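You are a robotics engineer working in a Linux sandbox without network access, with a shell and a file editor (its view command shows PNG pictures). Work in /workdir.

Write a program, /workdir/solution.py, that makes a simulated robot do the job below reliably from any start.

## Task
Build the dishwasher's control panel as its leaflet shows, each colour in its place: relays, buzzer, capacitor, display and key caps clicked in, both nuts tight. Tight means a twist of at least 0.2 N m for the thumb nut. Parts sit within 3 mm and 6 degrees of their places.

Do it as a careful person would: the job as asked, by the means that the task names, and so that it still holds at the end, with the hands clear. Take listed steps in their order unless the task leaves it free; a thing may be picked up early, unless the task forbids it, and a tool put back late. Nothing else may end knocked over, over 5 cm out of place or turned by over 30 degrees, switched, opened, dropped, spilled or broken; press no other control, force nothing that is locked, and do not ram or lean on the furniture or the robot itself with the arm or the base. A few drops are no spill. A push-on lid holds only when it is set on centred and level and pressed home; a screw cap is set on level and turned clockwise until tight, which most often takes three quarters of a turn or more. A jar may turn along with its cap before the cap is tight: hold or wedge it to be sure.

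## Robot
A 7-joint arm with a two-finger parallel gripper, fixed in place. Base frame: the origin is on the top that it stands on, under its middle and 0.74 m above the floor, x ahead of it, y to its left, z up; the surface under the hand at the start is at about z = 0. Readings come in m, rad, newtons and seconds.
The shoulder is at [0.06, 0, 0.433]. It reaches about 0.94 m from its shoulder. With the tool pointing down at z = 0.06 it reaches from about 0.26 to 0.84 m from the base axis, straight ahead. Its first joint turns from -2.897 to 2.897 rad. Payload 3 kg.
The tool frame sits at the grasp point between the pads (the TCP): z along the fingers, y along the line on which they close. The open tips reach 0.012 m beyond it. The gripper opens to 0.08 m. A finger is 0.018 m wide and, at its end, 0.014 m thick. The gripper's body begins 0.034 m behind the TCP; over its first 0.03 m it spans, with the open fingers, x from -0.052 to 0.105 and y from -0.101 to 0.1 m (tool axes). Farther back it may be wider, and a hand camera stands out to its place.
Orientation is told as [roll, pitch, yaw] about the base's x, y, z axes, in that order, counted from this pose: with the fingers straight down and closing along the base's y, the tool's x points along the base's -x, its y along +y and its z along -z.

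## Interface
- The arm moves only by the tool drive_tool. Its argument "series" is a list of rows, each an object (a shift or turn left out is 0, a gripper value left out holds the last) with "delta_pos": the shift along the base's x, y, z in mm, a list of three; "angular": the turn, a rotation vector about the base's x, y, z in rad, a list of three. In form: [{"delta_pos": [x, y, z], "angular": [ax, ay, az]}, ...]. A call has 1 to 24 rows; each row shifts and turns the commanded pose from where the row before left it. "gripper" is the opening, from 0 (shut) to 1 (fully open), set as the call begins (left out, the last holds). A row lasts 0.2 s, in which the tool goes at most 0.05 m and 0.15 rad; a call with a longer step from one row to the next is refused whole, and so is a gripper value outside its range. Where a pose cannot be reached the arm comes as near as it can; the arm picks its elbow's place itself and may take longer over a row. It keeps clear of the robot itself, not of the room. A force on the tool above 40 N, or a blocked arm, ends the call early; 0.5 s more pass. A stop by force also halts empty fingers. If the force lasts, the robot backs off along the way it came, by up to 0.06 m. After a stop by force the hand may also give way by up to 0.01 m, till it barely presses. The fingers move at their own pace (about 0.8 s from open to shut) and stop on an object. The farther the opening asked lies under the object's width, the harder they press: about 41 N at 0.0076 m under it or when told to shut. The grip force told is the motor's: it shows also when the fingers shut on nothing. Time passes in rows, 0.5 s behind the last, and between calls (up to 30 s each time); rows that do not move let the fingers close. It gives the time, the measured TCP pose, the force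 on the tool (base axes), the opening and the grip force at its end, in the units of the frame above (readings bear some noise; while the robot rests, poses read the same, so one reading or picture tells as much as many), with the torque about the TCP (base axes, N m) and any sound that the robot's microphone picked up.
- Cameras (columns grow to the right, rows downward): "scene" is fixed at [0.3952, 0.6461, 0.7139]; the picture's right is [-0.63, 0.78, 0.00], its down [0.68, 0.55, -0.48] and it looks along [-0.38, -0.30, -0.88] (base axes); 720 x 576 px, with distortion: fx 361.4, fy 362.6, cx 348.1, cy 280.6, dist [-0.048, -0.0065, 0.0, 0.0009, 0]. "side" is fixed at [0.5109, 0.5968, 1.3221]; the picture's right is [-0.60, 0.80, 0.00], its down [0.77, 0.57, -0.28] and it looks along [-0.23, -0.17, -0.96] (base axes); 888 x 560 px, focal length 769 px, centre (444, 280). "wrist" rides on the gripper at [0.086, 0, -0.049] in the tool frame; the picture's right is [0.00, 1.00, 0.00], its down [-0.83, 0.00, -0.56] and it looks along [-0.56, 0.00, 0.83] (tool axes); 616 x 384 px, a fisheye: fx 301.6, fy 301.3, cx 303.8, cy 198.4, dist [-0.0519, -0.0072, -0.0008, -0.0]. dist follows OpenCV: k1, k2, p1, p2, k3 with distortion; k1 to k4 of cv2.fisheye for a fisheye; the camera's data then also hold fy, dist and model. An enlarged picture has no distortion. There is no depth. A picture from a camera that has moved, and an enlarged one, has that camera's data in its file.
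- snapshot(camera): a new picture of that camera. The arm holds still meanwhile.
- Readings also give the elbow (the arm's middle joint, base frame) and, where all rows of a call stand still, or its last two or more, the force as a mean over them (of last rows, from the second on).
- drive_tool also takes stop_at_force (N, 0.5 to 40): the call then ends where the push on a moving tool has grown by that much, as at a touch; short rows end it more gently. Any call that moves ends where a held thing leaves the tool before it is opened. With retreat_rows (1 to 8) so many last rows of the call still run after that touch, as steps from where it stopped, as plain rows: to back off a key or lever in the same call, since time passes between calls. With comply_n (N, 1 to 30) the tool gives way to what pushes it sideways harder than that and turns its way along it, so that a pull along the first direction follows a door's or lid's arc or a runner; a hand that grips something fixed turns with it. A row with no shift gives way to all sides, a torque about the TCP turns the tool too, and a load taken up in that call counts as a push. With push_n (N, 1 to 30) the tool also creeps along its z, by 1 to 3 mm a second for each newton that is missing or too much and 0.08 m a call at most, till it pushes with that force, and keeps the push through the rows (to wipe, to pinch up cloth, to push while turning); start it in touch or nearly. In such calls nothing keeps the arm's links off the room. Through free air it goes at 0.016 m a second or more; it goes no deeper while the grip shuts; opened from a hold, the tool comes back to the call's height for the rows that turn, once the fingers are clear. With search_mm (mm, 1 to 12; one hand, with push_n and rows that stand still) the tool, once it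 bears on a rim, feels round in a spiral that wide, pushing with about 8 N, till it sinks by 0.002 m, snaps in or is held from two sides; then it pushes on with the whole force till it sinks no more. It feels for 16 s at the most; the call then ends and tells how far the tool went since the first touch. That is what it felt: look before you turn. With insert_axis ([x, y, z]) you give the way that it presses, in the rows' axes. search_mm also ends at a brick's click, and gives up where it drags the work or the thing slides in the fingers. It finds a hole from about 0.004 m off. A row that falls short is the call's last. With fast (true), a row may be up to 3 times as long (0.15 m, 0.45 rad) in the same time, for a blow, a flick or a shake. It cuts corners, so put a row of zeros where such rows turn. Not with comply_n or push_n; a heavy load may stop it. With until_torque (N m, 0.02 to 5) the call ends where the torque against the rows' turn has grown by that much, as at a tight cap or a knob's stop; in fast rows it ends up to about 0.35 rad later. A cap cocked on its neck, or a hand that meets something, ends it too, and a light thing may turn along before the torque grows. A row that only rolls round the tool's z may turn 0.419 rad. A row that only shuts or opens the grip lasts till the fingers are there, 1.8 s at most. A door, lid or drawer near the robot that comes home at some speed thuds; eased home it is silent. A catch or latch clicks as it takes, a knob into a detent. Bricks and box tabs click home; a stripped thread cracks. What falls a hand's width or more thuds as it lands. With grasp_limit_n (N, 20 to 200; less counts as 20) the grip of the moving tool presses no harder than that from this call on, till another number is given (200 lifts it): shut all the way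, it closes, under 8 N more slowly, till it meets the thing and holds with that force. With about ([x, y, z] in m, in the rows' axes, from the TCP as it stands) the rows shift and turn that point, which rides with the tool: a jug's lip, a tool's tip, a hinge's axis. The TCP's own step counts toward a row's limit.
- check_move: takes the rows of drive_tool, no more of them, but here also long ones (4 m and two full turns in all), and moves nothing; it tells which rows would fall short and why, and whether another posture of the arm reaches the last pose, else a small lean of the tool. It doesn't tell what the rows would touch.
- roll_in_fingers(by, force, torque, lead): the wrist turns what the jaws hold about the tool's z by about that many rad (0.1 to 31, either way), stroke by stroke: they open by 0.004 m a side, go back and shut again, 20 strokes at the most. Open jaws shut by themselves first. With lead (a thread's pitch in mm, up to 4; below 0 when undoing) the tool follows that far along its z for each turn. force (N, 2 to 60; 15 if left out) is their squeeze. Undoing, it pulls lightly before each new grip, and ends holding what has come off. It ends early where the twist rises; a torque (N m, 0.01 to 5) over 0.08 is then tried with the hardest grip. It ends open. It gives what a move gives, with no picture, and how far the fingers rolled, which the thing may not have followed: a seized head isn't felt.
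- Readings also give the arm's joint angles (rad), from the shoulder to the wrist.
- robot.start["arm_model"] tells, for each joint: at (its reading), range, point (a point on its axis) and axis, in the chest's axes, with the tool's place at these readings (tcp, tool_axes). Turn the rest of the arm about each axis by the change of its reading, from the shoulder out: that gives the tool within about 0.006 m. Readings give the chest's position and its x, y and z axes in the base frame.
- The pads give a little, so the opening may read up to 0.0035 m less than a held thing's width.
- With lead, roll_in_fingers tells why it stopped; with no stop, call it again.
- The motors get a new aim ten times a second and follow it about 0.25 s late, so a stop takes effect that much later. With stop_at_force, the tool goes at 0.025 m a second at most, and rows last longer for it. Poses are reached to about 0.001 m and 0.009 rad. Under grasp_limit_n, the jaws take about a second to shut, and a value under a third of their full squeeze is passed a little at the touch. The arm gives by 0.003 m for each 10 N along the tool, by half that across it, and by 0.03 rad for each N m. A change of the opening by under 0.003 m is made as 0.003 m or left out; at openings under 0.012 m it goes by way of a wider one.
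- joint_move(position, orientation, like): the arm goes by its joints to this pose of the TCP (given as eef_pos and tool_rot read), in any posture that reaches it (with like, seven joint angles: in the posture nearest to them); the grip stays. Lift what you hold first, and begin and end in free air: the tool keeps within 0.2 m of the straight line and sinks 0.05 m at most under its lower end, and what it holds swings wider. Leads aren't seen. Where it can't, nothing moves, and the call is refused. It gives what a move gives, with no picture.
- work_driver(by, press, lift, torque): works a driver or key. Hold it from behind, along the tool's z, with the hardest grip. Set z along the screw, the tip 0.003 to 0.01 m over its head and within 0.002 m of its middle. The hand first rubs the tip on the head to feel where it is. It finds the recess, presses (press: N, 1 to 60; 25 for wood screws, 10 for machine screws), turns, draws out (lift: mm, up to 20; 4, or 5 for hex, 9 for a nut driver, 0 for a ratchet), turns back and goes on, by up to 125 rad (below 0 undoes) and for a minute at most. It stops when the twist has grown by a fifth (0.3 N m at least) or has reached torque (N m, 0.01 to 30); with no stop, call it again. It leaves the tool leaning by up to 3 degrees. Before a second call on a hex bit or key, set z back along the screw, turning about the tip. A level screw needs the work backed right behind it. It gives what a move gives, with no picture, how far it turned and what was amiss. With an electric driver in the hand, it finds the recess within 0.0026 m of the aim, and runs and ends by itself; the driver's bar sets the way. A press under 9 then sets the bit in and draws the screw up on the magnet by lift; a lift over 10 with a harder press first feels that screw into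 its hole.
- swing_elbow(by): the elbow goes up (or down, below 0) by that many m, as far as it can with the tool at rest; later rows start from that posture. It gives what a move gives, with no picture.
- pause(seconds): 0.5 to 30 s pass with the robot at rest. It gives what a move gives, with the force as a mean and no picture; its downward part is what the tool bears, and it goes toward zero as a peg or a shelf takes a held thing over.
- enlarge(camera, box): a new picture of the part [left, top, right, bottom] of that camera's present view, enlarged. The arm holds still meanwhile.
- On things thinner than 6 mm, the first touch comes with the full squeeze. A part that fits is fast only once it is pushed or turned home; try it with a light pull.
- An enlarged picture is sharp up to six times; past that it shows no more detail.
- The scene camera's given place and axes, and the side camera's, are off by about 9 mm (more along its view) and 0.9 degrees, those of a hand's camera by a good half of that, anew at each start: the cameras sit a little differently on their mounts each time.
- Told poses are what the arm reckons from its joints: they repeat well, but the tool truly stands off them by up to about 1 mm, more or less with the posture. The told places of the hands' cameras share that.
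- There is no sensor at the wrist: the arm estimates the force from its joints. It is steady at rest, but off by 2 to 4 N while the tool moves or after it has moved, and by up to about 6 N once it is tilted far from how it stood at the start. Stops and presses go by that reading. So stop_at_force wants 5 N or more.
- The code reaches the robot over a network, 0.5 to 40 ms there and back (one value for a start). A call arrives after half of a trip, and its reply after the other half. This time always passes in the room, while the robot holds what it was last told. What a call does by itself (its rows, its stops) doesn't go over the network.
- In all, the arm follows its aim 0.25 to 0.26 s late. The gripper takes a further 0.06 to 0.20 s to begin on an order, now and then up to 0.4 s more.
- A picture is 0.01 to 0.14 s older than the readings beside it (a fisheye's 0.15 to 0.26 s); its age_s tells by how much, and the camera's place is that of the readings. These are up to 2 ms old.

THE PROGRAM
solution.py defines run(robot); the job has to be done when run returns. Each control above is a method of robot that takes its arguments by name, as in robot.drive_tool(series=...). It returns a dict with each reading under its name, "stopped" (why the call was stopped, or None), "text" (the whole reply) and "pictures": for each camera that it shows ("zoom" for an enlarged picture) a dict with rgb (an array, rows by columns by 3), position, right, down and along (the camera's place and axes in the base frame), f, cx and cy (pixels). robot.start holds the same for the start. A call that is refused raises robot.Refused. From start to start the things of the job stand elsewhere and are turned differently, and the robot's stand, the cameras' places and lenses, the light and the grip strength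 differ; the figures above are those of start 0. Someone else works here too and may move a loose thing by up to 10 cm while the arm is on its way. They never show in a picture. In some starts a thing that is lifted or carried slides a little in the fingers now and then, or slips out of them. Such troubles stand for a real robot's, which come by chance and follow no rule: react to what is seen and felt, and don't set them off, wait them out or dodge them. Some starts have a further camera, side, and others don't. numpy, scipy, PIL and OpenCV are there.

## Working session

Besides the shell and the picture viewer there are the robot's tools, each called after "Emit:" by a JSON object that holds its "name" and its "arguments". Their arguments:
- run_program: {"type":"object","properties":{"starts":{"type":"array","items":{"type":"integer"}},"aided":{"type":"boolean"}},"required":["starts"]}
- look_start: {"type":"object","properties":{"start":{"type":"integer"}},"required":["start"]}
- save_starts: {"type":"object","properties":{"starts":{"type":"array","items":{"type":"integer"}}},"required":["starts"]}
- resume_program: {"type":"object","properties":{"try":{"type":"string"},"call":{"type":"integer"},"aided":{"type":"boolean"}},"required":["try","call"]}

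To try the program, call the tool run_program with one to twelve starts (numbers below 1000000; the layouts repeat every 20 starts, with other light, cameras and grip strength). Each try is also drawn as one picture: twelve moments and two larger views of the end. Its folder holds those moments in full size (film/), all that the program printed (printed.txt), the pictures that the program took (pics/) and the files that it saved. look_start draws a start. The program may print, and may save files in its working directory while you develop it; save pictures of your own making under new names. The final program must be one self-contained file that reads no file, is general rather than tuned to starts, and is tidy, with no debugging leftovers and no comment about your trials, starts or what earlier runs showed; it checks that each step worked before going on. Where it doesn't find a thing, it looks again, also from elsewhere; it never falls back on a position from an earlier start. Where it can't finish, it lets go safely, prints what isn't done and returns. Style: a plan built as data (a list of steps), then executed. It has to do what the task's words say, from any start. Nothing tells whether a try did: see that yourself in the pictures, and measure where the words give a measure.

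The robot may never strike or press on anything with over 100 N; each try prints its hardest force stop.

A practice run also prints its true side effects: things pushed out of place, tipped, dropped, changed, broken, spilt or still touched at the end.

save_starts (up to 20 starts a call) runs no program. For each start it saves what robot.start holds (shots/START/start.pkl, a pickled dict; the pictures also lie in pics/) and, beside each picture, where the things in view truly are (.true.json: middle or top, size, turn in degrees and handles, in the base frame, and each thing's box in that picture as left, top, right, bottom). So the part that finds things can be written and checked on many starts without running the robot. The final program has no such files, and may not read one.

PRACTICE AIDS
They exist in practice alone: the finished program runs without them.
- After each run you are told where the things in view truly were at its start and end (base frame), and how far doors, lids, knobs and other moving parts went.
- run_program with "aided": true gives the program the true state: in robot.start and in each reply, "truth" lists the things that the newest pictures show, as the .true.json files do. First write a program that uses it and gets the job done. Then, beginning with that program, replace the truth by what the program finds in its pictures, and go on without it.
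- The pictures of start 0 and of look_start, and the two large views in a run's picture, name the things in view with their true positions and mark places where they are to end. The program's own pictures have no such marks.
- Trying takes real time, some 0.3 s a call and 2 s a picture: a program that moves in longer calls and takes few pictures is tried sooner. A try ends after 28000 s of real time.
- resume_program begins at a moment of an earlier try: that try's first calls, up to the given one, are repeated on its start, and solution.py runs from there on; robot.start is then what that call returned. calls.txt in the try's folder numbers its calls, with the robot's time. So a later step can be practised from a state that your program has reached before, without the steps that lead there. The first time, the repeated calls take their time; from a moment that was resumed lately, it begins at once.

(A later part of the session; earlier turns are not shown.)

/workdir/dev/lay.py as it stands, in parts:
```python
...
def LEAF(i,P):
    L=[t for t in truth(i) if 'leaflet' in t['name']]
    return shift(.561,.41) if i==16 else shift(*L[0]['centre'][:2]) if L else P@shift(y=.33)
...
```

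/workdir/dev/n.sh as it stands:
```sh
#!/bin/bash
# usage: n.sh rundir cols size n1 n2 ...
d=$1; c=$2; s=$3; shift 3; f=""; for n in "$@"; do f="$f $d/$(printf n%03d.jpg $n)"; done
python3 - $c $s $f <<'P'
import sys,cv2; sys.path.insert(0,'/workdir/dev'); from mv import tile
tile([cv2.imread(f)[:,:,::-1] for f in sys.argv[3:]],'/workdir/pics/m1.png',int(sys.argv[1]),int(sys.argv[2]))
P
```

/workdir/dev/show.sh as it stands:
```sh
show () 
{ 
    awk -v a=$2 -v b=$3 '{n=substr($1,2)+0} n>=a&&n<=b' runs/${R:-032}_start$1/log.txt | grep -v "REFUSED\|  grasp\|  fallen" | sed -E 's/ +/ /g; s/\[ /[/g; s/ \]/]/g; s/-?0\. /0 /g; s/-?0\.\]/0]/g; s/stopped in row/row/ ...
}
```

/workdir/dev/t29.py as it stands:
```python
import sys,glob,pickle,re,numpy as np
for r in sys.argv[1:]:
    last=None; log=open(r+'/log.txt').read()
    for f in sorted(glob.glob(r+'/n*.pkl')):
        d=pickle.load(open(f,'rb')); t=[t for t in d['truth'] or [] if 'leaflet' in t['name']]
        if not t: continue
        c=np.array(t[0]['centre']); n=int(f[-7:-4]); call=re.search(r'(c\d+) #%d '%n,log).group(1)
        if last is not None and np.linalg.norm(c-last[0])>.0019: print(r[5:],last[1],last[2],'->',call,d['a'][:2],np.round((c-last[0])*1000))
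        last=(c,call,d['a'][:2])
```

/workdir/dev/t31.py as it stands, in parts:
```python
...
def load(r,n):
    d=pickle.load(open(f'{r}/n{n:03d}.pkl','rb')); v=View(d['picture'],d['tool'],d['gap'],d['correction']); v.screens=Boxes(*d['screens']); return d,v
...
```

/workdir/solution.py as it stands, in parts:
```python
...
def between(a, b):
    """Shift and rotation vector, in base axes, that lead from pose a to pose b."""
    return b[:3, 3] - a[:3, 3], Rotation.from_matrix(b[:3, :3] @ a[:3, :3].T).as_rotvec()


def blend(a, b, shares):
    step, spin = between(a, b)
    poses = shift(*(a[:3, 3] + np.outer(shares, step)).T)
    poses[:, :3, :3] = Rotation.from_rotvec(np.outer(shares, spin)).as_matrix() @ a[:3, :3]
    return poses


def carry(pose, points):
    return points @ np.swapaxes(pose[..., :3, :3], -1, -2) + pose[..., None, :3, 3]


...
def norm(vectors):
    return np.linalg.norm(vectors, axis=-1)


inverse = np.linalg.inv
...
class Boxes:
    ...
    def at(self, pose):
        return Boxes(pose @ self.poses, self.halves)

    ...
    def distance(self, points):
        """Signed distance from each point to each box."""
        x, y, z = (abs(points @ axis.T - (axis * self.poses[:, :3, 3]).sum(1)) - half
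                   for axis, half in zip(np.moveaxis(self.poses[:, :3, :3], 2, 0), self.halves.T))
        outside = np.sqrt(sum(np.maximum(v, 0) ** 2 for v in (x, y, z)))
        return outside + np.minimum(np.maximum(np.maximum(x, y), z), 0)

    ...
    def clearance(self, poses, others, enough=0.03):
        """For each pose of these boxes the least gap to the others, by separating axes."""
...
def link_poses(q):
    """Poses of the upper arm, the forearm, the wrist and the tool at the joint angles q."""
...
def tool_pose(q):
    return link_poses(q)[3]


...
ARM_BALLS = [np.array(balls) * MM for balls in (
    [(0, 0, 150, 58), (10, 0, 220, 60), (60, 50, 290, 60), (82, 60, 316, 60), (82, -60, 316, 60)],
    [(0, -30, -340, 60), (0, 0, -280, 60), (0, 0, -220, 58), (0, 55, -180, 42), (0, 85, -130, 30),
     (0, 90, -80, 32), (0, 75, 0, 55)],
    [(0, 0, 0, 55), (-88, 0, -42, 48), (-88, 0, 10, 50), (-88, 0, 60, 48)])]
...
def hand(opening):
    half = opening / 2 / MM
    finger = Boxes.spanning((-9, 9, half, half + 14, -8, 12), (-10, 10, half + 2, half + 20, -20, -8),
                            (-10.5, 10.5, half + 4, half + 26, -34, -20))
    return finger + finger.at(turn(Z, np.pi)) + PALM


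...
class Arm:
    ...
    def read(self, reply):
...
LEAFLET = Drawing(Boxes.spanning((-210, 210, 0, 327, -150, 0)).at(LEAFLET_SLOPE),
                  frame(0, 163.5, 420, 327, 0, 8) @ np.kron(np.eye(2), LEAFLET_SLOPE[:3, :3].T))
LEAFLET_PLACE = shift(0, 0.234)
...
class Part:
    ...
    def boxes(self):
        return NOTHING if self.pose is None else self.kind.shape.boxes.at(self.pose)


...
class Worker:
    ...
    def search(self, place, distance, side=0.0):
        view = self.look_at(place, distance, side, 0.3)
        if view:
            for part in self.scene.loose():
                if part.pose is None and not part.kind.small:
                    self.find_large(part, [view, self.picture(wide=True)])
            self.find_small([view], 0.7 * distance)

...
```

```bash
cd /workdir && . dev/show.sh && for s in 51 55 47 52 54 56; do echo "== $s"; grep "STOP\|TROUBLE\|HEARD\|PRINT" runs/032_start$s/log.txt | grep -v "this way round" | sed -E 's/ +/ /g; s/stopped in row/row/' | cut -c1-120; done; echo; show 45 165 410 140; show 43 180 335 140
```

```text
== 51
c189 STOP drive_tool row 3: the force on the tool passed its limit at 40 N (the readings a [-0.8 0.2 -1.2]
c557 TROUBLE the hand met something on its way to the white key cap 860s
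c665 TROUBLE the yellow key cap does not go into its place 1020s
c919 PRINT The control panel is built. 1351s
== 55
c37 STOP drive_tool row 7: the held thing left the tool; the commanded pose is now the me [ 0.1 0. -0.2]
c37 TROUBLE the circuit board slipped out of the fingers 80s
c55 STOP joint_move the held thing left the tool; the commanded pose is now the measured one [-0.2 -1.1 -0.7]
c55 HEARD joint_move thud
c55 TROUBLE the circuit board slipped out of the fingers 106s
c290 STOP joint_move the held thing left the tool; the commanded pose is now the measured one [-0.4 -0.3 1.8]
c290 TROUBLE the capacitor slipped out of the fingers 382s
c402 STOP drive_tool row 6: the held thing left the tool; the commanded pose is now the me [ 0.7 0. -0.4]
c402 TROUBLE the fascia slipped out of the fingers 508s
c610 TROUBLE the arm finds no way 925s
c749 STOP joint_move the held thing left the tool; the commanded pose is now the measured one [1.4 0.6 1.1]
c749 TROUBLE the red key cap slipped out of the fingers 1206s
c796 TROUBLE the red key cap could not be brought to its seat 1339s
c939 STOP drive_tool row 10: the force on the tool passed its limit at 40 N (the readings [-1.1 -0.4 0. ]
c1240 PRINT The control panel is built. 1855s
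== 47
c1078 PRINT The control panel is built. 1506s
== 52
c877 PRINT The control panel is built. 1255s
== 54
c200 STOP drive_tool row 3: the force on the tool passed its limit at 40 N (the readings a [-0.5 -0.1 -0.4]
c208 STOP drive_tool row 12: the force on the tool passed its limit at 40 N (the readings [ 0.9 1.2 -0.2]
c636 STOP joint_move the held thing left the tool; the commanded pose is now the measured one [ 0.5 0.8 -0.9]
c636 TROUBLE the yellow key cap slipped out of the fingers 975s
c981 PRINT The control panel is built. 1407s
== 56
c128 STOP drive_tool row 19: the force on the tool passed its limit at 55 N (the readings [-0.7 0.2 0.7]
c230 TROUBLE the capacitor could not be brought to its seat 361s
c936 PRINT The control panel is built. 1409s

c171 #14 refit capacitor 0 [0 0 0]mm [0 0 0]deg
c176 #15 sight capacitor 0.8725 [162.2 200 6.9] [0 1. 0]
c176 #16 sight display 0.7792 [326.7 321.5 11.7] [0 0 -1.]
c183 #17 refit capacitor 0 [0 0 0]mm [0 0 0]deg
c188 #18 sight capacitor 0.8761 [162.4 200.1 6.9] [0 1. 0]
c194 #19 refit capacitor 0 [0 0 0]mm [0 0 0]deg
c198 #20 sight capacitor 0.8733 [162.3 200.1 6.9] [0 1. 0]
c205 #21 refit capacitor 0 [0 0 0]mm [0 0 0]deg
c210 #22 sight capacitor 0.8753 [162.1 200 6.9] [0 1. 0]
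c217 #23 refit capacitor 0 [0 0 0]mm [0 0 0]deg
c222 #24 sight capacitor 0.8765 [162.3 200 6.9] [0 1. 0]
c229 #25 refit capacitor 0 [0 0 0]mm [0 0 0]deg
c234 #26 sight capacitor 0.869 [162.4 200.1 6.9] [0 1. 0]
c241 #27 refit capacitor 0 [0 0 0]mm [0 0 0]deg
c246 #28 sight capacitor 0.8835 [162.2 199.9 6.9] [0 1. 0]
c253 #29 refit capacitor 0 [0 0 0]mm [0 0 0]deg
c258 #30 sight capacitor 0.8824 [162.3 199.8 6.9] [0 1. 0]
c265 #31 refit capacitor 0 [0 0 0]mm [0 0 0]deg
c270 #32 sight capacitor 0.8678 [162.2 200.1 6.9] [0 1. 0]
c277 #33 refit capacitor 0 [0 0 0]mm [0 0 0]deg
c282 #34 sight capacitor 0.872 [162.1 199.8 6.9] [0 1. 0]
c289 #35 refit capacitor 0 [0 0 0]mm [0 0 0]deg
c289 TROUBLE the capacitor could not be brought to its seat 534s
c294 #36 sight capacitor 0.8641 [162.3 199.9 6.9] [0 1. 0]
c304 TROUBLE the arm finds no way 554s
c311 #37 refit capacitor 0 [0 0 0]mm [0 0 0]deg
c316 #38 sight capacitor 0.8715 [162.3 200.1 6.9] [0 1. 0]
c323 #39 refit capacitor 0 [0 0 0]mm [0 0 0]deg
c328 #40 sight capacitor 0.8795 [162.3 200.1 6.9] [0 1. 0]
c335 #41 refit capacitor 0.8498 [0.3 -0.4 0]mm [0 0 -3.1]deg
c337 rake capacitor False 0.08 [-8.7 89.2 0] [-10.1 89.2 0.2]mm [0.1 0.1 -0.1]deg [1.1 0.8 1.6]
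c341 #42 sight capacitor 0.9076 [147.5 226.1 7.2] [0 1. 0]
c346 #43 refit capacitor 0.9252 [-0.2 0.1 0.1]mm [0 0 0.1]deg
c350 grip capacitor 0.0218 0.02263 [0.3 0.3 0.4]mm [-0.1 0 0.1]deg
c355 #44 in hand capacitor 0.775 [-3.2 -0.5 1.1]mm [0 0 0]deg
c356 set down capacitor row 18: t [-0.1 -0.1 0.4]mm [-0.1 0 0.1]deg 0
c365 #45 refit capacitor 0.822 [0.9 -0.9 0.3]mm [0 0 0.1]deg
c369 grip capacitor 0.0125 0.014 [0.2 0.2 -0.2]mm [0 0 0.2]deg
c376 #46 in hand capacitor 0.79 [-2. 0.1 1.6]mm [0 0 0]deg
c377 set down capacitor row 18: t [0 -0.4 0.3]mm [-0.1 0 0]deg 13
c385 #47 refit capacitor 0.8382 [-0.8 3.8 0.1]mm [0 0 0]deg
c389 grip capacitor 0.0125 0.01397 [0.2 -0.1 0.3]mm [-0.1 0.1 -0.1]deg
c397 #48 in hand capacitor 0.7754 [1. -0.8 -1.1]mm [0 0 0]deg
c399 lower capacitor 0.003 [0 0.3 2.4]mm [-0.3 0 -0.2]deg [-0.4 0.5 0.7]
c400 feel it sank and bears again, or is held from t [0.2 2.3 0.4]
c400 down [0.7 -1.8 1.9]mm [0.4 0.4 -0.1]deg False
c408 press row 19: F changed by as much [0 0.1 0.2]mm [-0.2 0 0.1]deg [-0.2 0.5 2.7]
c410 clicked capacitor True [('brown capacitor', [0.264, 0.166, 0.031], -10.0, 0)]
c181 grip capacitor 0.0131 0.01397 [-0.3 0.2 0]mm [0.1 0 -0.2]deg
c189 #15 in hand capacitor 0.6506 [-0.1 0.7 -1.5]mm [0 0 0]deg
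c191 lower capacitor 0.003 [0 0 2.4]mm [-0.1 -0.2 -0.1]deg [2.4 1.2 -0.5]
c192 STOP drive_tool row 3: F passed its limit at 40 N (the readings a [2.6 1.7 0.9]
c192 feel F passed its limit at [2.6 1.7 0.9]
c192 down [-1.2 0.5 1.8]mm [-0.1 -0.2 -0.1]deg False
c200 press row 18: F changed by as much [-0.3 -0.7 -0.4]mm [-0.1 -0.1 0.2]deg [3.5 1.6 -0.4]
c202 clicked capacitor True [('brown capacitor', [0.128, -0.245, 0.031], -30.0, 0)]
c207 #16 refit display 0.7918 [-1.2 -0.9 -0.1]mm [0 0 0.1]deg
c211 grip display 0.0492 0.05 [-0.2 0 0.4]mm [-0.1 0 -0.3]deg
c219 #17 in hand display 0.5862 [-0.1 0.5 -0.6]mm [0 0 0]deg
c221 lower display 0 row 15: t [0.1 -0.4 0.7]mm [0.1 -0.1 -0.1]deg [2. 2.1 1.1]
c222 feel it sank and bears again, or is held from t [1.8 2.3 -2.4]
c222 down [-0.3 -0.1 -0.4]mm [-0.3 -0.1 -0.1]deg True
c225 clicked display True [('display module', [0.207, -0.105, 0.033], -135.0, 0)]
c232 #18 refit fascia 0.6301 [-0.2 0.8 0.2]mm [0 0 0.2]deg
c236 grip fascia 0.0156 0.015 [-0.5 0.3 0.5]mm [0 -0.2 -0.1]deg
c244 #19 in hand fascia 0.6531 [0.3 1.1 0.3]mm [0.2 -0.1 0.2]deg
c247 low [0.1 -0.2 18.6]mm [-0.1 0 -0.1]deg
c248 lower fascia 0.003 row 4: th [0.3 -0.5 14.5]mm [-0.1 0 -0.1]deg [1. 2.5 -2.7]
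c249 feel [1.5 1.7 -3.7]
c252 lower fascia 0.003 row 4: th [0 -0.6 13.8]mm [-0.3 0 0]deg [1.4 2.6 -2.5]
c253 feel [-0.8 -0.3 -0.5]
c256 lower fascia 0.003 row 4: th [0.9 0.5 14.9]mm [0.1 0.2 0]deg [0.4 2.6 -0.6]
c256 TROUBLE the fascia does not go into its place 353s
c263 #20 in hand fascia 0.6927 [-0.1 1.3 -0.3]mm [-0.1 -0.1 0.2]deg
c264 set down fascia [0.8 -0.4 0]mm [0 -0.1 -0.1]deg 0
c271 #21 refit fascia 0.6343 [-0.7 1.2 0.1]mm [0 0 -0.2]deg
c275 grip fascia 0.0156 0.015 [0.1 0.3 0.1]mm [0 -0.1 0]deg
c282 #22 in hand fascia 0.6539 [0 1.1 0.1]mm [0.1 -0.1 0.2]deg
c285 low [0.4 -0.3 19.]mm [-0.1 -0.1 -0.2]deg
c286 lower fascia 0.003 row 4: th [0.6 0.3 15.3]mm [0 -0.1 -0.2]deg [1.4 -0.3 -0.1]
c287 feel [-1. -2.6 -1.7]
c290 lower fascia 0.003 row 5: th [1. 1.2 15.2]mm [0 -0.1 -0.2]deg [2.9 0.2 0.5]
c291 feel [1.9 0 -1.7]
c294 lower fascia 0.003 row 5: th [0.9 1.3 15.]mm [-0.1 -0.2 -0.4]deg [0.9 0.3 0]
c294 TROUBLE the fascia does not go into its place 406s
c301 #23 in hand fascia 0.6719 [0 1.5 -0.1]mm [0 -0.1 0.3]deg
c302 set down fascia [0.4 -0.2 -0.2]mm [0.1 -0.1 0]deg 0
c309 #24 refit fascia 0.6328 [-0.1 1.3 0]mm [0 0 -0.1]deg
c313 grip fascia 0.0156 0.015 [0 -0.3 0.3]mm [0.2 0 0]deg
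c320 #25 in hand fascia 0.6649 [0.1 0.9 0.3]mm [0.2 -0.1 0.1]deg
c323 low [0.1 -0.3 18.3]mm [0.1 0.1 -0.2]deg
c324 lower fascia 0.003 [0 -0.6 2.8]mm [0.1 0.1 0]deg [1.7 -0.2 -1.5]
c328 #26 seated fascia 0.6382 [-0.2 0.1 -0.5]mm [-0.2 -0.3 -0.1]deg
c333 #27 refit left nut 0.886 [1. -0.8 0.9]mm [0 0 0]deg
```

```bash
cd /workdir && python3 dev/t29.py runs/032_start*[0-9]
```

```text
032_start47 c107 ('refit', 'orange relay') -> c119 ('in hand', 'orange relay') [ 2. -2.  0.]
032_start52 c833 ('refit', 'green key cap') -> c843 ('in hand', 'green key cap') [6. 1. 0.]
032_start56 c178 ('refit', 'capacitor') -> c186 ('sight', 'capacitor') [ 1. -3.  0.]
032_start56 c201 ('refit', 'capacitor') -> c209 ('sight', 'capacitor') [4. 0. 0.]
032_start56 c674 ('refit', 'white key cap') -> c708 ('in hand', 'white key cap') [2. 5. 0.]
```

```bash
cd /workdir && export OMP_NUM_THREADS=1 OPENBLAS_NUM_THREADS=1 && cat > dev/t32.py <<'E'
exec(open('/workdir/solution.py').read())
import sys,glob,pickle,re,ast
np.set_printoptions(precision=0,suppress=True,linewidth=200)
for r in sys.argv[1:]:
    panel,leaf=pickle.load(open(r+'/scene.pkl','rb')); log=open(r+'/log.txt').read()
    print('==',r[-2:],None if leaf is None else (inverse(panel)@leaf)[:3,3]*1000)
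    B=LEAFLET.boxes.at(panel@LEAFLET_PLACE if leaf is None else leaf); ev=[]; last=None
    for f in sorted(glob.glob(r+'/n*.pkl')):
        d=pickle.load(open(f,'rb')); t=[t for t in d['truth'] or [] if 'leaflet' in t['name']]
        if t:
            c=np.array(t[0]['centre']); n=int(f[-7:-4]); call=int(re.search(r'c(\d+) #%d '%n,log).group(1))
            if last is None or norm(c-last[0])>.0015: ev.append((call,'   LEAF since c%s'%(last and last[1]),c*1000,t[0]['yaw'])); last=[c,call]
            last[1]=call
    for l in open(r+'/moves.txt'):
        c,k,q0,q1,like,gap=ast.literal_eval(l); q0,q1=np.array(q0),np.array(q1)
        Q=np.linspace(q0,q1,30)
        hb=hand(gap); gh=np.array([hb[i:i+1].clearance(tool_pose(Q),B,.05).min() for i in range(len(hb.halves))])
        centres=np.concatenate([carry(p,b[:,:3]) for p,b in zip(link_poses(Q),ARM_BALLS)],1); ga=(B.distance(centres).min(2)-np.concatenate(ARM_BALLS)[:,3]).min(0)
        dev=abs(q1-np.array(like)).max() if k=='joint_move' else 0
        if min(gh.min(),ga.min())<float(__import__('os').environ.get('G',.012)): ev.append((c,k[:5],'hand%d %.0f'%(gh.argmin(),gh.min()*1000),'ball%d %.0f'%(ga.argmin(),ga.min()*1000),'dq %.2f dev %.2f'%(abs(q1-q0).max(),dev)))
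    for e in sorted(ev,key=lambda e:e[0]): print(*e)
E
G=0.02 python3 dev/t32.py runs/032_start47 runs/032_start52 runs/032_start56 runs/032_start51 | cut -c1-100 | head -120
```

```text
== 47 [ -4. 212.   0.]
44    LEAF since cNone [ 548. -199.  133.] -90.0
119    LEAF since c107 [ 550. -201.  133.] -90.0
552 drive hand6 17 ball15 121 dq 0.09 dev 0.00
553 drive hand6 17 ball15 121 dq 0.00 dev 0.00
554 drive hand6 17 ball15 121 dq 0.09 dev 0.00
967 drive hand12 6 ball15 94 dq 0.10 dev 0.00
968 drive hand12 6 ball15 94 dq 0.00 dev 0.00
969 drive hand12 7 ball15 94 dq 0.10 dev 0.00
== 52 [ -3. 236.   0.]
43    LEAF since cNone [ 572. -200.  133.] -90.0
247 joint hand6 19 ball15 122 dq 1.10 dev 0.02
843    LEAF since c833 [ 578. -198.  133.] -89.0
== 56 [-11. 225.   0.]
41    LEAF since cNone [561. 410. 133.] -90.0
111 drive hand12 13 ball15 109 dq 0.08 dev 0.00
112 drive hand12 13 ball15 109 dq 0.00 dev 0.00
113 drive hand12 13 ball15 109 dq 0.09 dev 0.00
157 joint hand8 10 ball15 64 dq 1.45 dev 0.02
161 drive hand9 5 ball15 45 dq 0.17 dev 0.00
162 drive hand9 5 ball15 43 dq 0.04 dev 0.00
163 drive hand9 6 ball15 43 dq 0.01 dev 0.00
164 drive hand9 6 ball15 44 dq 0.21 dev 0.00
173 joint hand6 18 ball15 115 dq 1.80 dev 0.03
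175 joint hand8 15 ball15 75 dq 0.27 dev 0.01
179 drive hand9 3 ball15 54 dq 0.11 dev 0.00
180 drive hand9 2 ball15 52 dq 0.01 dev 0.00
181 drive hand9 2 ball15 52 dq 0.01 dev 0.00
182 drive hand9 3 ball15 53 dq 0.33 dev 0.00
186    LEAF since c178 [562. 408. 133.] -90.0
202 drive hand6 8 ball15 93 dq 0.21 dev 0.00
203 drive hand6 3 ball15 87 dq 0.06 dev 0.00
204 drive hand6 3 ball15 87 dq 0.00 dev 0.00
205 drive hand6 3 ball15 87 dq 0.33 dev 0.00
209    LEAF since c201 [566. 408. 133.] -91.0
222 joint hand9 19 ball15 82 dq 0.46 dev 0.04
226 drive hand9 7 ball15 63 dq 0.16 dev 0.00
227 drive hand9 7 ball15 61 dq 0.05 dev 0.00
228 drive hand9 7 ball15 61 dq 0.03 dev 0.00
229 drive hand9 9 ball15 62 dq 0.37 dev 0.00
239 drive hand9 7 ball15 52 dq 0.13 dev 0.00
240 drive hand9 7 ball15 51 dq 0.02 dev 0.00
241 drive hand9 7 ball15 51 dq 0.01 dev 0.00
242 drive hand9 9 ball15 51 dq 0.57 dev 0.00
392 drive hand12 12 ball15 104 dq 0.12 dev 0.00
393 drive hand12 12 ball15 104 dq 0.00 dev 0.00
394 drive hand12 12 ball15 105 dq 0.12 dev 0.00
608 drive hand12 11 ball15 106 dq 0.10 dev 0.00
609 drive hand12 10 ball15 105 dq 0.00 dev 0.00
610 drive hand12 10 ball15 105 dq 0.11 dev 0.00
671 joint hand6 19 ball15 115 dq 3.02 dev 0.03
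677 drive hand6 11 ball15 115 dq 0.22 dev 0.00
678 drive hand6 10 ball15 114 dq 0.00 dev 0.00
679 drive hand6 10 ball15 114 dq 0.17 dev 0.00
683 joint hand8 11 ball15 64 dq 0.26 dev 0.00
687 drive hand8 10 ball15 43 dq 0.11 dev 0.00
688 drive hand8 10 ball15 43 dq 0.00 dev 0.00
689 drive hand8 10 ball15 43 dq 0.11 dev 0.00
690 drive hand8 11 ball15 64 dq 0.00 dev 0.00
691 joint hand8 12 ball15 64 dq 0.51 dev 0.02
708    LEAF since c674 [568. 413. 133.] -91.0
756 joint hand8 17 ball15 59 dq 0.33 dev 0.01
760 drive hand11 14 ball15 38 dq 0.11 dev 0.00
761 drive hand11 14 ball15 38 dq 0.00 dev 0.00
762 drive hand11 14 ball15 38 dq 0.11 dev 0.00
763 drive hand8 17 ball15 59 dq 0.00 dev 0.00
764 joint hand8 17 ball15 59 dq 0.21 dev 0.00
804 drive hand6 15 ball15 82 dq 0.10 dev 0.00
805 drive hand6 15 ball15 82 dq 0.00 dev 0.00
806 drive hand6 15 ball15 82 dq 0.10 dev 0.00
896 joint hand8 13 ball15 61 dq 0.33 dev 0.01
900 drive hand8 13 ball15 40 dq 0.11 dev 0.00
901 drive hand8 13 ball15 39 dq 0.00 dev 0.00
902 drive hand8 14 ball15 39 dq 0.11 dev 0.00
903 drive hand8 14 ball15 61 dq 0.00 dev 0.00
904 joint hand8 14 ball15 61 dq 0.52 dev 0.01
== 51 [  0. 230.   0.]
42    LEAF since cNone [ 404. -397.  133.] -134.0
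134 drive hand12 13 ball15 110 dq 0.38 dev 0.00
135 drive hand12 13 ball15 110 dq 0.00 dev 0.00
136 drive hand12 13 ball15 110 dq 0.38 dev 0.00
208 drive hand12 9 ball15 97 dq 0.12 dev 0.00
209 drive hand12 9 ball15 97 dq 0.00 dev 0.00
210 drive hand12 9 ball15 97 dq 0.12 dev 0.00
789 joint hand6 14 ball15 111 dq 1.30 dev 0.04
807 drive hand8 16 ball15 80 dq 0.10 dev 0.00
808 drive hand8 16 ball15 80 dq 0.00 dev 0.00
809 drive hand8 17 ball15 81 dq 0.10 dev 0.00
829 drive hand8 18 ball15 48 dq 0.10 dev 0.00
830 drive hand8 18 ball15 48 dq 0.00 dev 0.00
831 drive hand8 18 ball15 48 dq 0.10 dev 0.00
```

```bash
cd /workdir && . dev/show.sh; show 56 150 260 100 | grep -v sight | head -20; show 55 749 830 100 | head -30;  bash dev/n.sh runs/032_start45 4 380 14 17 19 23 27 33 39 41
```

```text
c150 feel it sank and bears again, or is held from t [-0.5 1.1 2.1]
c150 down [0.4 0.3 -0.3]mm [0 -0.1 0.2]deg True
c153 clicked buzzer True [('round buzzer', [0.264, 0.353, 0.029], 80.0, 0)]
c160 #12 refit capacitor 0.7783 [-0.6 0 0.2]mm [0 0 0.2]deg
c164 rake capacitor True 0.08 [-46.8 14.5 0] [-46.7 15.3 -0.1]mm [0 0 0]deg [-0.7 -1.1 -0.2]
c178 #14 refit capacitor 0.7921 [-0.4 -0.4 0.2]mm [0 0 1.5]deg
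c182 rake capacitor True 0.08 [-106.2 5.2 0] [-104.6 4.3 1.7]mm [0.4 0 0.2]deg [2.8 -1.7 3.9]
c191 #16 refit capacitor 0 [0 0 0]mm [0 0 0]deg
c201 #18 refit capacitor 0.9231 [-0.8 -0.1 0.1]mm [0 0 1.1]deg
c205 rake capacitor True 0 [-108.4 11.8 0] [-108.3 11.8 -0.7]mm [0.1 0 0.1]deg [0.6 -0.6 0.4]
c214 #20 refit capacitor 0 [0 0 0]mm [0 0 0]deg
c225 #22 refit capacitor 0.7734 [-0.1 -0.3 0.4]mm [0 0 -1.1]deg
c229 rake capacitor True 0 [-99.2 19.3 0] [-98.3 19.7 -0.2]mm [-0.1 0 0]deg [0.2 -0.1 -0.3]
c230 TROUBLE the capacitor could not be brought to its seat 361s
c238 #24 refit capacitor 0.8006 [-0.3 -0.2 0.2]mm [0 0 1.4]deg
c242 rake capacitor True 0.08 [-109. -13.9 0] [-107.5 -13.9 0.2]mm [0 0 0]deg [-0.8 0.5 0]
c251 #26 refit capacitor 0.808 [-0.9 -0.1 -0.3]mm [0 0 0.3]deg
c255 grip capacitor 0.0127 0.014 [0.6 -0.3 0.7]mm [0.1 0 0.2]deg
c749 STOP joint_move the held thing left the tool; the commanded pose is now the measured one [1.4 0
c749 TROUBLE the red key cap slipped out of the fingers 1206s
c753 #49 sight red key cap 0.9432 [330.3 -440.7 8.] [0 1. 0]
c760 #50 refit red key cap 0.957 [-0.8 -1. -0.4]mm [0 0 0.1]deg
c764 grip red key cap 0.0275 0.03237 [0 -0.4 0]mm [0 -0.2 0]deg
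c773 #51 in hand red key cap 0.7021 [-7. -0.2 3.5]mm [0 -2.2 0]deg
c774 set down red key cap [0.6 -0.8 0]mm [-0.1 0.1 -0.1]deg 2
c782 #52 refit red key cap 0.9542 [-1.7 2.9 -0.7]mm [0 0 -5.3]deg
c786 grip red key cap 0.0194 0.02 [0.5 -0.3 -0.2]mm [0 -0.2 0.1]deg
c793 #53 in hand red key cap 0.9612 [0 -0.1 -0.2]mm [0 0 0]deg
c794 set down red key cap [0.1 -0.4 -0.7]mm [0 0 -0.1]deg 13
c796 TROUBLE the red key cap could not be brought to its seat 1339s
c803 #54 refit red key cap 0.9728 [-1.1 3.3 -0.8]mm [0 0 0.2]deg
c807 grip red key cap 0.0194 0.02 [0.2 -0.1 -0.1]mm [0 0.1 -0.2]deg
c814 #55 in hand red key cap 0.8808 [-0.1 -0.6 -0.8]mm [0 0 0]deg
c816 lower red key cap 0.008 row 12: t [-0.2 -0.7 17.]mm [-0.1 -0.2 -0.1]deg [0.3 0.7 0]
c817 feel it sank and bears again, or is held from t [-0.7 -0.5 1.3]
c818 lower red key cap 0.008 [-1.8 -0.8 6.8]mm [-0.1 0 -0.1]deg [-0.8 -0.6 0.8]
c818 down [-1.8 -0.8 6.8]mm [-0.1 0 -0.1]deg False
c825 press [0.4 -0.3 0.6]mm [0.1 0 0.1]deg [0.2 -0.1 11.2]
c827 clicked red key cap True [('red key cap', [0.219, 0.121, 0.047], -92.0, 0)]
```

View /workdir/pics/m1.png

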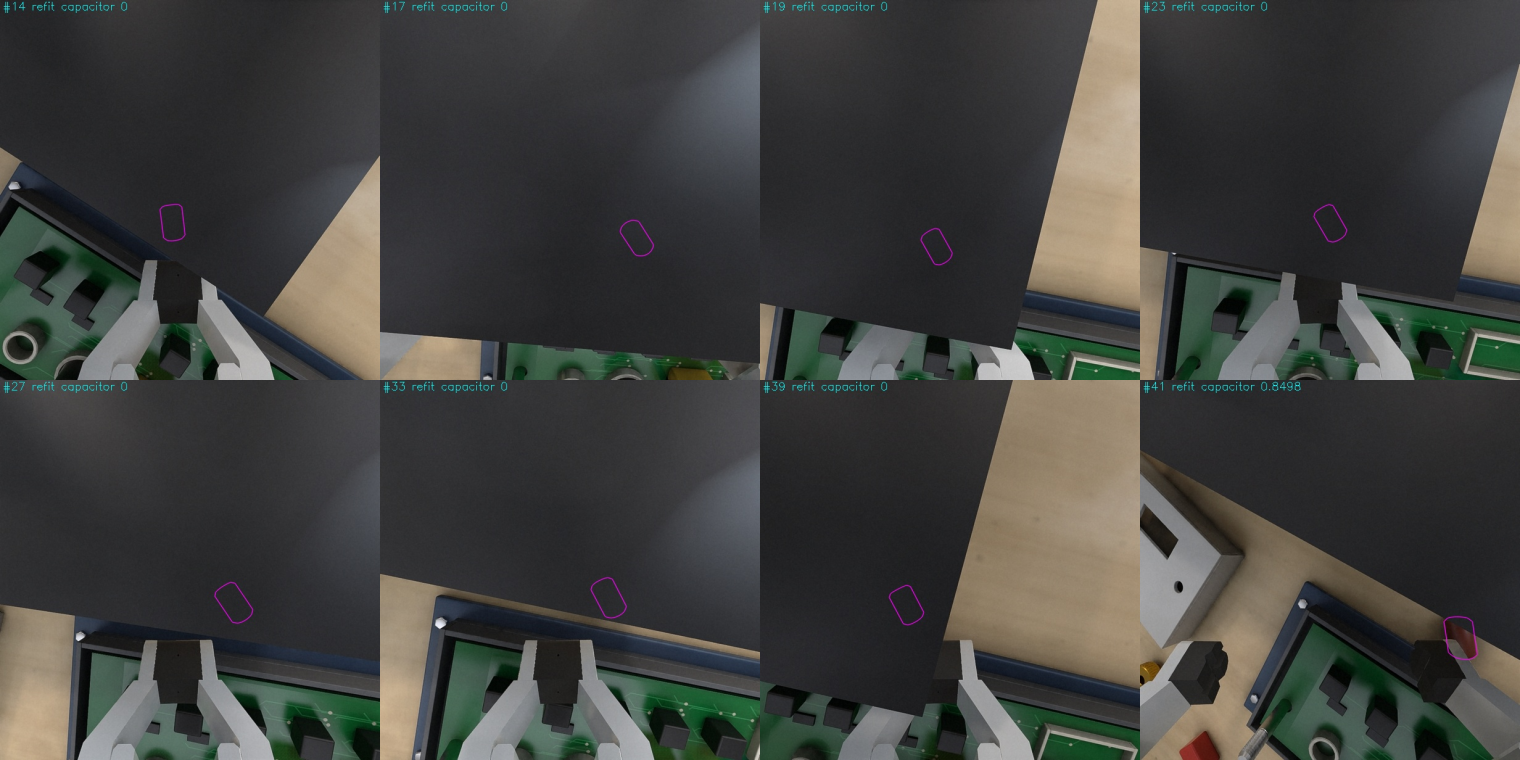

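```bash
cd /workdir && export OMP_NUM_THREADS=1 OPENBLAS_NUM_THREADS=1 && python3 - <<'E'
import json,glob
for s in range(20):
    out=set()
    for f in glob.glob(f'shots/{s}/pics/*.true.json'):
        d=json.load(open(f)); d=d if isinstance(d,list) else d.get('things',d)
        for t in d:
            if 'panel leaflet' in t['name']: out.add(str(t.get('centre',t.get('middle')))+str(t.get('yaw',t.get('turn'))))
    print(s,out,end='; ')
E
echo; G=0.06 python3 dev/t32.py runs/032_start47 runs/032_start56 runs/032_start51 runs/032_start55 | awk '/==/ || $1<45' | cut -c1-100;  G=0.06 python3 dev/t32.py runs/032_start52 | awk '$1>830 && $1<845'; python3 - <<'E'
import ast,numpy as np
np.set_printoptions(precision=2,suppress=True)
for l in open('runs/032_start52/moves.txt'):
    c,k,q0,q1,like,gap=ast.literal_eval(l)
    if 832<c<843: print(c,k,np.array(q1),gap)
E
sed -n 833,843p runs/032_start52/calls.txt; grep -n "^c83[3-9]\|^c84[0-3]" runs/032_start52/log.txt | grep -v "  grasp" | cut -c1-150
```

```text
0 set(); 1 set(); 2 {'[0.572, 0.25, 0.133]-90.0'}; 3 {'[0.404, -0.404, 0.133]-135.0'}; 4 {'[0.572, 0.35, 0.133]-90.0'}; 5 set(); 6 set(); 7 {'[0.548, -0.199, 0.133]-90.0'}; 8 {'[0.404, -0.404, 0.133]-135.0'}; 9 {'[0.572, 0.3, 0.133]-90.0'}; 10 {'[0.572, -0.3, 0.133]-90.0'}; 11 {'[0.404, -0.397, 0.133]-134.0'}; 12 {'[0.572, -0.2, 0.133]-90.0'}; 13 {'[0.404, -0.404, 0.133]-135.0'}; 14 set(); 15 {'[0.57, 0.085, 0.133]-90.0'}; 16 set(); 17 {'[0.333, -0.475, 0.133]-135.0'}; 18 {'[0.404, -0.404, 0.133]-135.0'}; 19 {'[0.472, 0.35, 0.133]-90.0'}; 
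== 47 [ -4. 212.   0.]
1 joint hand0 50 ball11 425 dq 1.36 dev 0.03
4 joint hand0 50 ball15 299 dq 0.91 dev 0.01
5 joint hand0 50 ball15 272 dq 0.91 dev 0.01
8 joint hand0 50 ball15 255 dq 0.91 dev 0.01
11 joint hand0 50 ball15 308 dq 0.55 dev 0.02
12 joint hand0 50 ball15 311 dq 0.55 dev 0.03
15 joint hand0 50 ball14 204 dq 0.82 dev 0.02
18 joint hand0 50 ball14 204 dq 0.86 dev 0.04
21 joint hand0 50 ball15 317 dq 0.84 dev 0.03
22 joint hand0 50 ball15 277 dq 0.86 dev 0.01
25 drive hand0 50 ball15 276 dq 0.00 dev 0.00
26 joint hand0 50 ball15 204 dq 0.89 dev 0.04
27 joint hand0 50 ball15 207 dq 0.85 dev 0.04
31 drive hand0 50 ball11 242 dq 0.00 dev 0.00
32 drive hand0 50 ball11 241 dq 0.01 dev 0.00
33 drive hand0 50 ball11 221 dq 0.13 dev 0.00
34 drive hand0 50 ball11 221 dq 0.00 dev 0.00
35 drive hand0 50 ball11 221 dq 0.14 dev 0.00
36 joint hand0 50 ball11 245 dq 0.97 dev 0.00
37 joint hand0 50 ball12 253 dq 0.80 dev 0.07
38 joint hand0 50 ball15 200 dq 0.73 dev 0.03
39 joint hand0 50 ball15 186 dq 0.69 dev 0.05
40 joint hand0 50 ball15 190 dq 0.75 dev 0.04
41 joint hand0 50 ball15 234 dq 1.36 dev 0.01
44    LEAF since cNone [ 548. -199.  133.] -90.0
== 56 [-11. 225.   0.]
1 joint hand0 50 ball15 591 dq 1.65 dev 0.00
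4 joint hand0 50 ball15 542 dq 0.75 dev 0.02
5 joint hand0 50 ball15 391 dq 0.75 dev 0.03
8 joint hand0 50 ball15 350 dq 0.55 dev 0.02
9 joint hand0 50 ball15 339 dq 0.56 dev 0.04
12 joint hand0 50 ball15 293 dq 0.86 dev 0.00
15 joint hand0 50 ball15 239 dq 0.62 dev 0.03
16 joint hand0 50 ball15 231 dq 0.61 dev 0.03
19 joint hand0 50 ball15 250 dq 0.89 dev 0.01
22 joint hand0 50 ball15 275 dq 1.54 dev 0.03
25 drive hand0 50 ball15 394 dq 0.00 dev 0.00
26 joint hand0 50 ball15 382 dq 0.81 dev 0.02
27 joint hand0 50 ball15 382 dq 0.80 dev 0.01
31 drive hand0 50 ball15 390 dq 0.00 dev 0.00
32 drive hand0 50 ball15 390 dq 0.00 dev 0.00
33 drive hand0 50 ball15 375 dq 0.15 dev 0.00
34 drive hand0 50 ball15 375 dq 0.00 dev 0.00
35 drive hand0 50 ball15 375 dq 0.16 dev 0.00
36 joint hand0 50 ball15 287 dq 1.75 dev 0.03
37 joint hand0 50 ball15 269 dq 1.68 dev 0.07
38 joint hand0 50 ball15 264 dq 0.31 dev 0.06
41    LEAF since cNone [561. 410. 133.] -90.0
42 drive hand0 50 ball15 264 dq 0.00 dev 0.00
43 drive hand0 50 ball15 259 dq 0.02 dev 0.00
44 drive hand0 50 ball15 259 dq 0.00 dev 0.00
== 51 [  0. 230.   0.]
1 joint hand0 50 ball15 399 dq 0.72 dev 0.04
4 joint hand0 50 ball15 367 dq 0.49 dev 0.06
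7 joint hand0 50 ball15 271 dq 0.54 dev 0.02
10 joint hand0 50 ball15 290 dq 0.63 dev 0.04
13 joint hand0 50 ball13 150 dq 0.70 dev 0.02
16 joint hand0 50 ball13 150 dq 1.38 dev 0.05
17 joint hand0 50 ball15 185 dq 1.36 dev 0.01
20 joint hand0 50 ball12 337 dq 1.97 dev 0.07
21 joint hand0 50 ball12 324 dq 1.81 dev 0.14
24 drive hand0 50 ball12 324 dq 0.00 dev 0.00
25 joint hand0 50 ball12 313 dq 1.13 dev 0.04
26 joint hand0 50 ball11 296 dq 1.15 dev 0.03
27 joint hand0 50 ball11 296 dq 1.17 dev 0.03
31 drive hand0 50 ball11 315 dq 0.00 dev 0.00
32 drive hand0 50 ball11 315 dq 0.00 dev 0.00
33 drive hand0 50 ball11 296 dq 0.13 dev 0.00
34 drive hand0 50 ball11 296 dq 0.00 dev 0.00
35 drive hand0 50 ball11 296 dq 0.13 dev 0.00
36 joint hand0 50 ball11 316 dq 0.72 dev 0.07
37 joint hand0 50 ball12 211 dq 0.80 dev 0.02
38 joint hand0 50 ball12 199 dq 0.78 dev 0.02
39 joint hand0 50 ball15 230 dq 0.74 dev 0.01
42    LEAF since cNone [ 404. -397.  133.] -134.0
43 drive hand0 50 ball15 266 dq 0.01 dev 0.00
44 drive hand0 50 ball15 262 dq 0.03 dev 0.00
== 55 [ 12. 234.   0.]
1 joint hand0 50 ball15 390 dq 1.08 dev 0.00
4 joint hand0 50 ball15 391 dq 0.58 dev 0.05
7 joint hand0 50 ball15 300 dq 0.79 dev 0.01
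10 joint hand0 50 ball15 269 dq 0.61 dev 0.02
11 joint hand0 50 ball15 269 dq 0.62 dev 0.02
14 joint hand0 50 ball14 181 dq 0.34 dev 0.21
15 joint hand0 50 ball13 157 dq 0.75 dev 0.00
18 joint hand0 50 ball15 156 dq 1.39 dev 0.03
19 joint hand0 50 ball15 176 dq 1.42 dev 0.03
22 joint hand0 50 ball12 245 dq 1.98 dev 0.03
23 joint hand0 50 ball12 299 dq 1.85 dev 0.10
26 drive hand0 50 ball12 318 dq 0.00 dev 0.00
27 joint hand0 50 ball12 318 dq 0.70 dev 0.02
28 joint hand0 50 ball12 333 dq 0.72 dev 0.02
29 joint hand0 50 ball12 316 dq 0.75 dev 0.00
33 drive hand0 50 ball12 316 dq 0.00 dev 0.00
34 drive hand0 50 ball12 316 dq 0.01 dev 0.00
35 drive hand0 50 ball12 287 dq 0.18 dev 0.00
36 drive hand0 50 ball12 287 dq 0.00 dev 0.00
37 drive hand0 50 ball12 287 dq 0.15 dev 0.00
38 drive hand0 50 ball12 309 dq 0.00 dev 0.00
39 drive hand0 50 ball12 309 dq 0.04 dev 0.00
40 joint hand0 50 ball12 315 dq 1.24 dev 0.05
834 drive hand0 50 ball15 181 dq 0.01 dev 0.00
835 drive hand0 50 ball15 181 dq 0.00 dev 0.00
836 drive hand0 50 ball15 160 dq 0.11 dev 0.00
837 drive hand0 50 ball15 160 dq 0.00 dev 0.00
838 drive hand0 50 ball15 160 dq 0.11 dev 0.00
839 joint hand0 50 ball15 157 dq 2.62 dev 0.03
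840 joint hand0 50 ball15 284 dq 0.23 dev 0.03
843    LEAF since c833 [ 578. -198.  133.] -89.0
844 drive hand0 50 ball15 265 dq 0.09 dev 0.00
834 drive_tool [-0.94  0.63  0.2   2.42  1.77  0.56  0.12] 0.0319
835 drive_tool [-0.94  0.63  0.2   2.42  1.77  0.56  0.12] 0.0319
836 drive_tool [-0.93  0.74  0.18  2.34  1.82  0.56  0.05] 0.0319
837 drive_tool [-0.93  0.74  0.18  2.34  1.82  0.56  0.05] 0.019
838 drive_tool [-0.94  0.63  0.19  2.42  1.77  0.56  0.12] 0.019
839 joint_move [-1.29  0.84  0.08  1.57  0.47  1.2  -2.5 ] 0.019
840 joint_move [-1.33  0.86  0.09  1.79  0.51  0.99 -2.66] 0.019
833 1456.7 s enlarge
834 1458.6 s drive_tool
835 1459.3 s drive_tool
836 1462.3 s drive_tool
837 1463.4 s drive_tool
838 1465.6 s drive_tool
839 1472.2 s joint_move
840 1473.3 s joint_move
841 1473.3 s check_move
842 1474.3 s pause
843 1474.4 s enlarge
291:c833 #57 refit green key cap 0.9258 [-0.7 -0.7 -0.4]mm [-0.   0.   0.1]deg
292:c837  grip green key cap 0.019 0.02 [ 0.2 -0.1  0.3]mm [-0.1 -0.  -0.1]deg
296:c843 #58 in hand green key cap 0.7072 [-0.6 -0.1  0.1]mm [-0.  0.  0.]deg
```

```bash
cd /workdir && export OMP_NUM_THREADS=1 OPENBLAS_NUM_THREADS=1 && cat > /tmp/a.py <<'E'
exec(open('/workdir/solution.py').read())
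import pickle,ast
np.set_printoptions(precision=0,suppress=True,linewidth=200)
r='runs/032_start52'; panel,leaf=pickle.load(open(r+'/scene.pkl','rb')); B=LEAFLET.boxes.at(leaf)
M={m[0]:m for m in map(ast.literal_eval,open(r+'/moves.txt'))}
q0,q1=map(np.array,M[839][2:4]); hb=hand(.02)
def cl(T): return hb.clearance(T,B,.3)*1000
print('joint',cl(tool_pose(np.linspace(q0,q1,11)))); print(tool_pose(np.linspace(q0,q1,11))[:,:3,3].T*1000)
print('cart',cl(blend(tool_pose(q0),tool_pose(q1),np.linspace(0,1,11))))
t=np.linspace(0,1,21)[:,None]*abs(q1-q0).max(); print('own pace',cl(tool_pose(q0+np.sign(q1-q0)*np.minimum(t,abs(q1-q0)))))
# durations
T={int(l.split()[0]):float(l.split()[1]) for l in open(r+'/calls.txt') if l.split()[0].isdigit()}
np.set_printoptions(precision=2)
rows=[]
for c,m in M.items():
    if m[1]=='joint_move' and c-1 in M: 
        d=abs(np.array(m[3])-m[2]); a,b=tool_pose(np.array(m[2])),tool_pose(np.array(m[3])); w,s=between(a,b); rows.append((T[c]-T[c-1],d.max(),d.argmax(),norm(w),norm(s),m[5],c))
for x in sorted(rows,key=lambda x:-x[1])[:60:2]: print(np.array(x))
E
python3 /tmp/a.py
```

```text
joint [ 73.  60.  52.  52.  58.  66.  84. 111. 145. 182. 215.]
[[ 402.  425.  442.  452.  456.  453.  443.  427.  405.  377.  343.]
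 [-229. -264. -298. -332. -365. -397. -428. -458. -488. -517. -545.]
 [  56.   64.   74.   85.   96.  106.  115.  124.  131.  138.  145.]]
cart [ 73.  84.  96. 108. 116. 122. 132. 146. 165. 178. 215.]
own pace [ 73.  89.  96. 122. 130. 152. 186. 205. 209. 206. 206. 213. 218. 221. 223. 224. 224. 224. 222. 219. 215.]
[  5.     3.16   6.     0.03   3.14   0.02 688.  ]
[  4.7    2.86   6.     0.01   3.14   0.   131.  ]
[  6.6    2.62   6.     0.33   2.74   0.02 839.  ]
[  4.3    2.57   6.     0.27   2.56   0.02 746.  ]
[  3.9    2.34   6.     0.01   3.14   0.   709.  ]
[  3.8    2.33   6.     0.08   2.35   0.03 448.  ]
[  3.5    2.02   6.     0.14   2.12   0.02 859.  ]
[  3.7    2.     6.     0.12   3.02   0.02 272.  ]
[  3.7    1.89   6.     0.13   2.88   0.02 570.  ]
[  3.     1.69   6.     0.03   2.33   0.02 184.  ]
[  3.1    1.68   6.     0.01   1.7    0.   227.  ]
[  3.1    1.62   6.     0.01   1.7    0.   226.  ]
[  4.     1.51   6.     0.22   2.2    0.02 274.  ]
[ 2.7   1.45  6.    0.16  1.67  0.03 94.  ]
[  2.7    1.42   4.     0.09   1.     0.02 607.  ]
[  2.6    1.4    4.     0.25   1.68   0.03 716.  ]
[  2.8    1.39   6.     0.23   2.17   0.02 262.  ]
[  2.7    1.35   4.     0.1    0.01   0.02 860.  ]
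[  2.6    1.34   6.     0.19   2.22   0.01 658.  ]
[  2.7    1.31   6.     0.1    1.28   0.02 678.  ]
[  2.5    1.29   6.     0.09   2.36   0.03 289.  ]
[  2.5    1.28   6.     0.03   2.26   0.03 559.  ]
[  2.5    1.27   6.     0.17   0.29   0.02 699.  ]
[  2.4    1.26   6.     0.11   2.34   0.03 560.  ]
[  2.5    1.2    6.     0.1    2.25   0.01 193.  ]
[  2.4    1.19   6.     0.06   2.17   0.01 194.  ]
[  2.3    1.18   6.     0.16   0.27   0.03 118.  ]
[  2.3    1.15   4.     0.12   0.01   0.03 290.  ]
[  2.2    1.12   4.     0.09   0.06   0.02 748.  ]
[  2.2    1.1    4.     0.24   0.61   0.05 247.  ]
```

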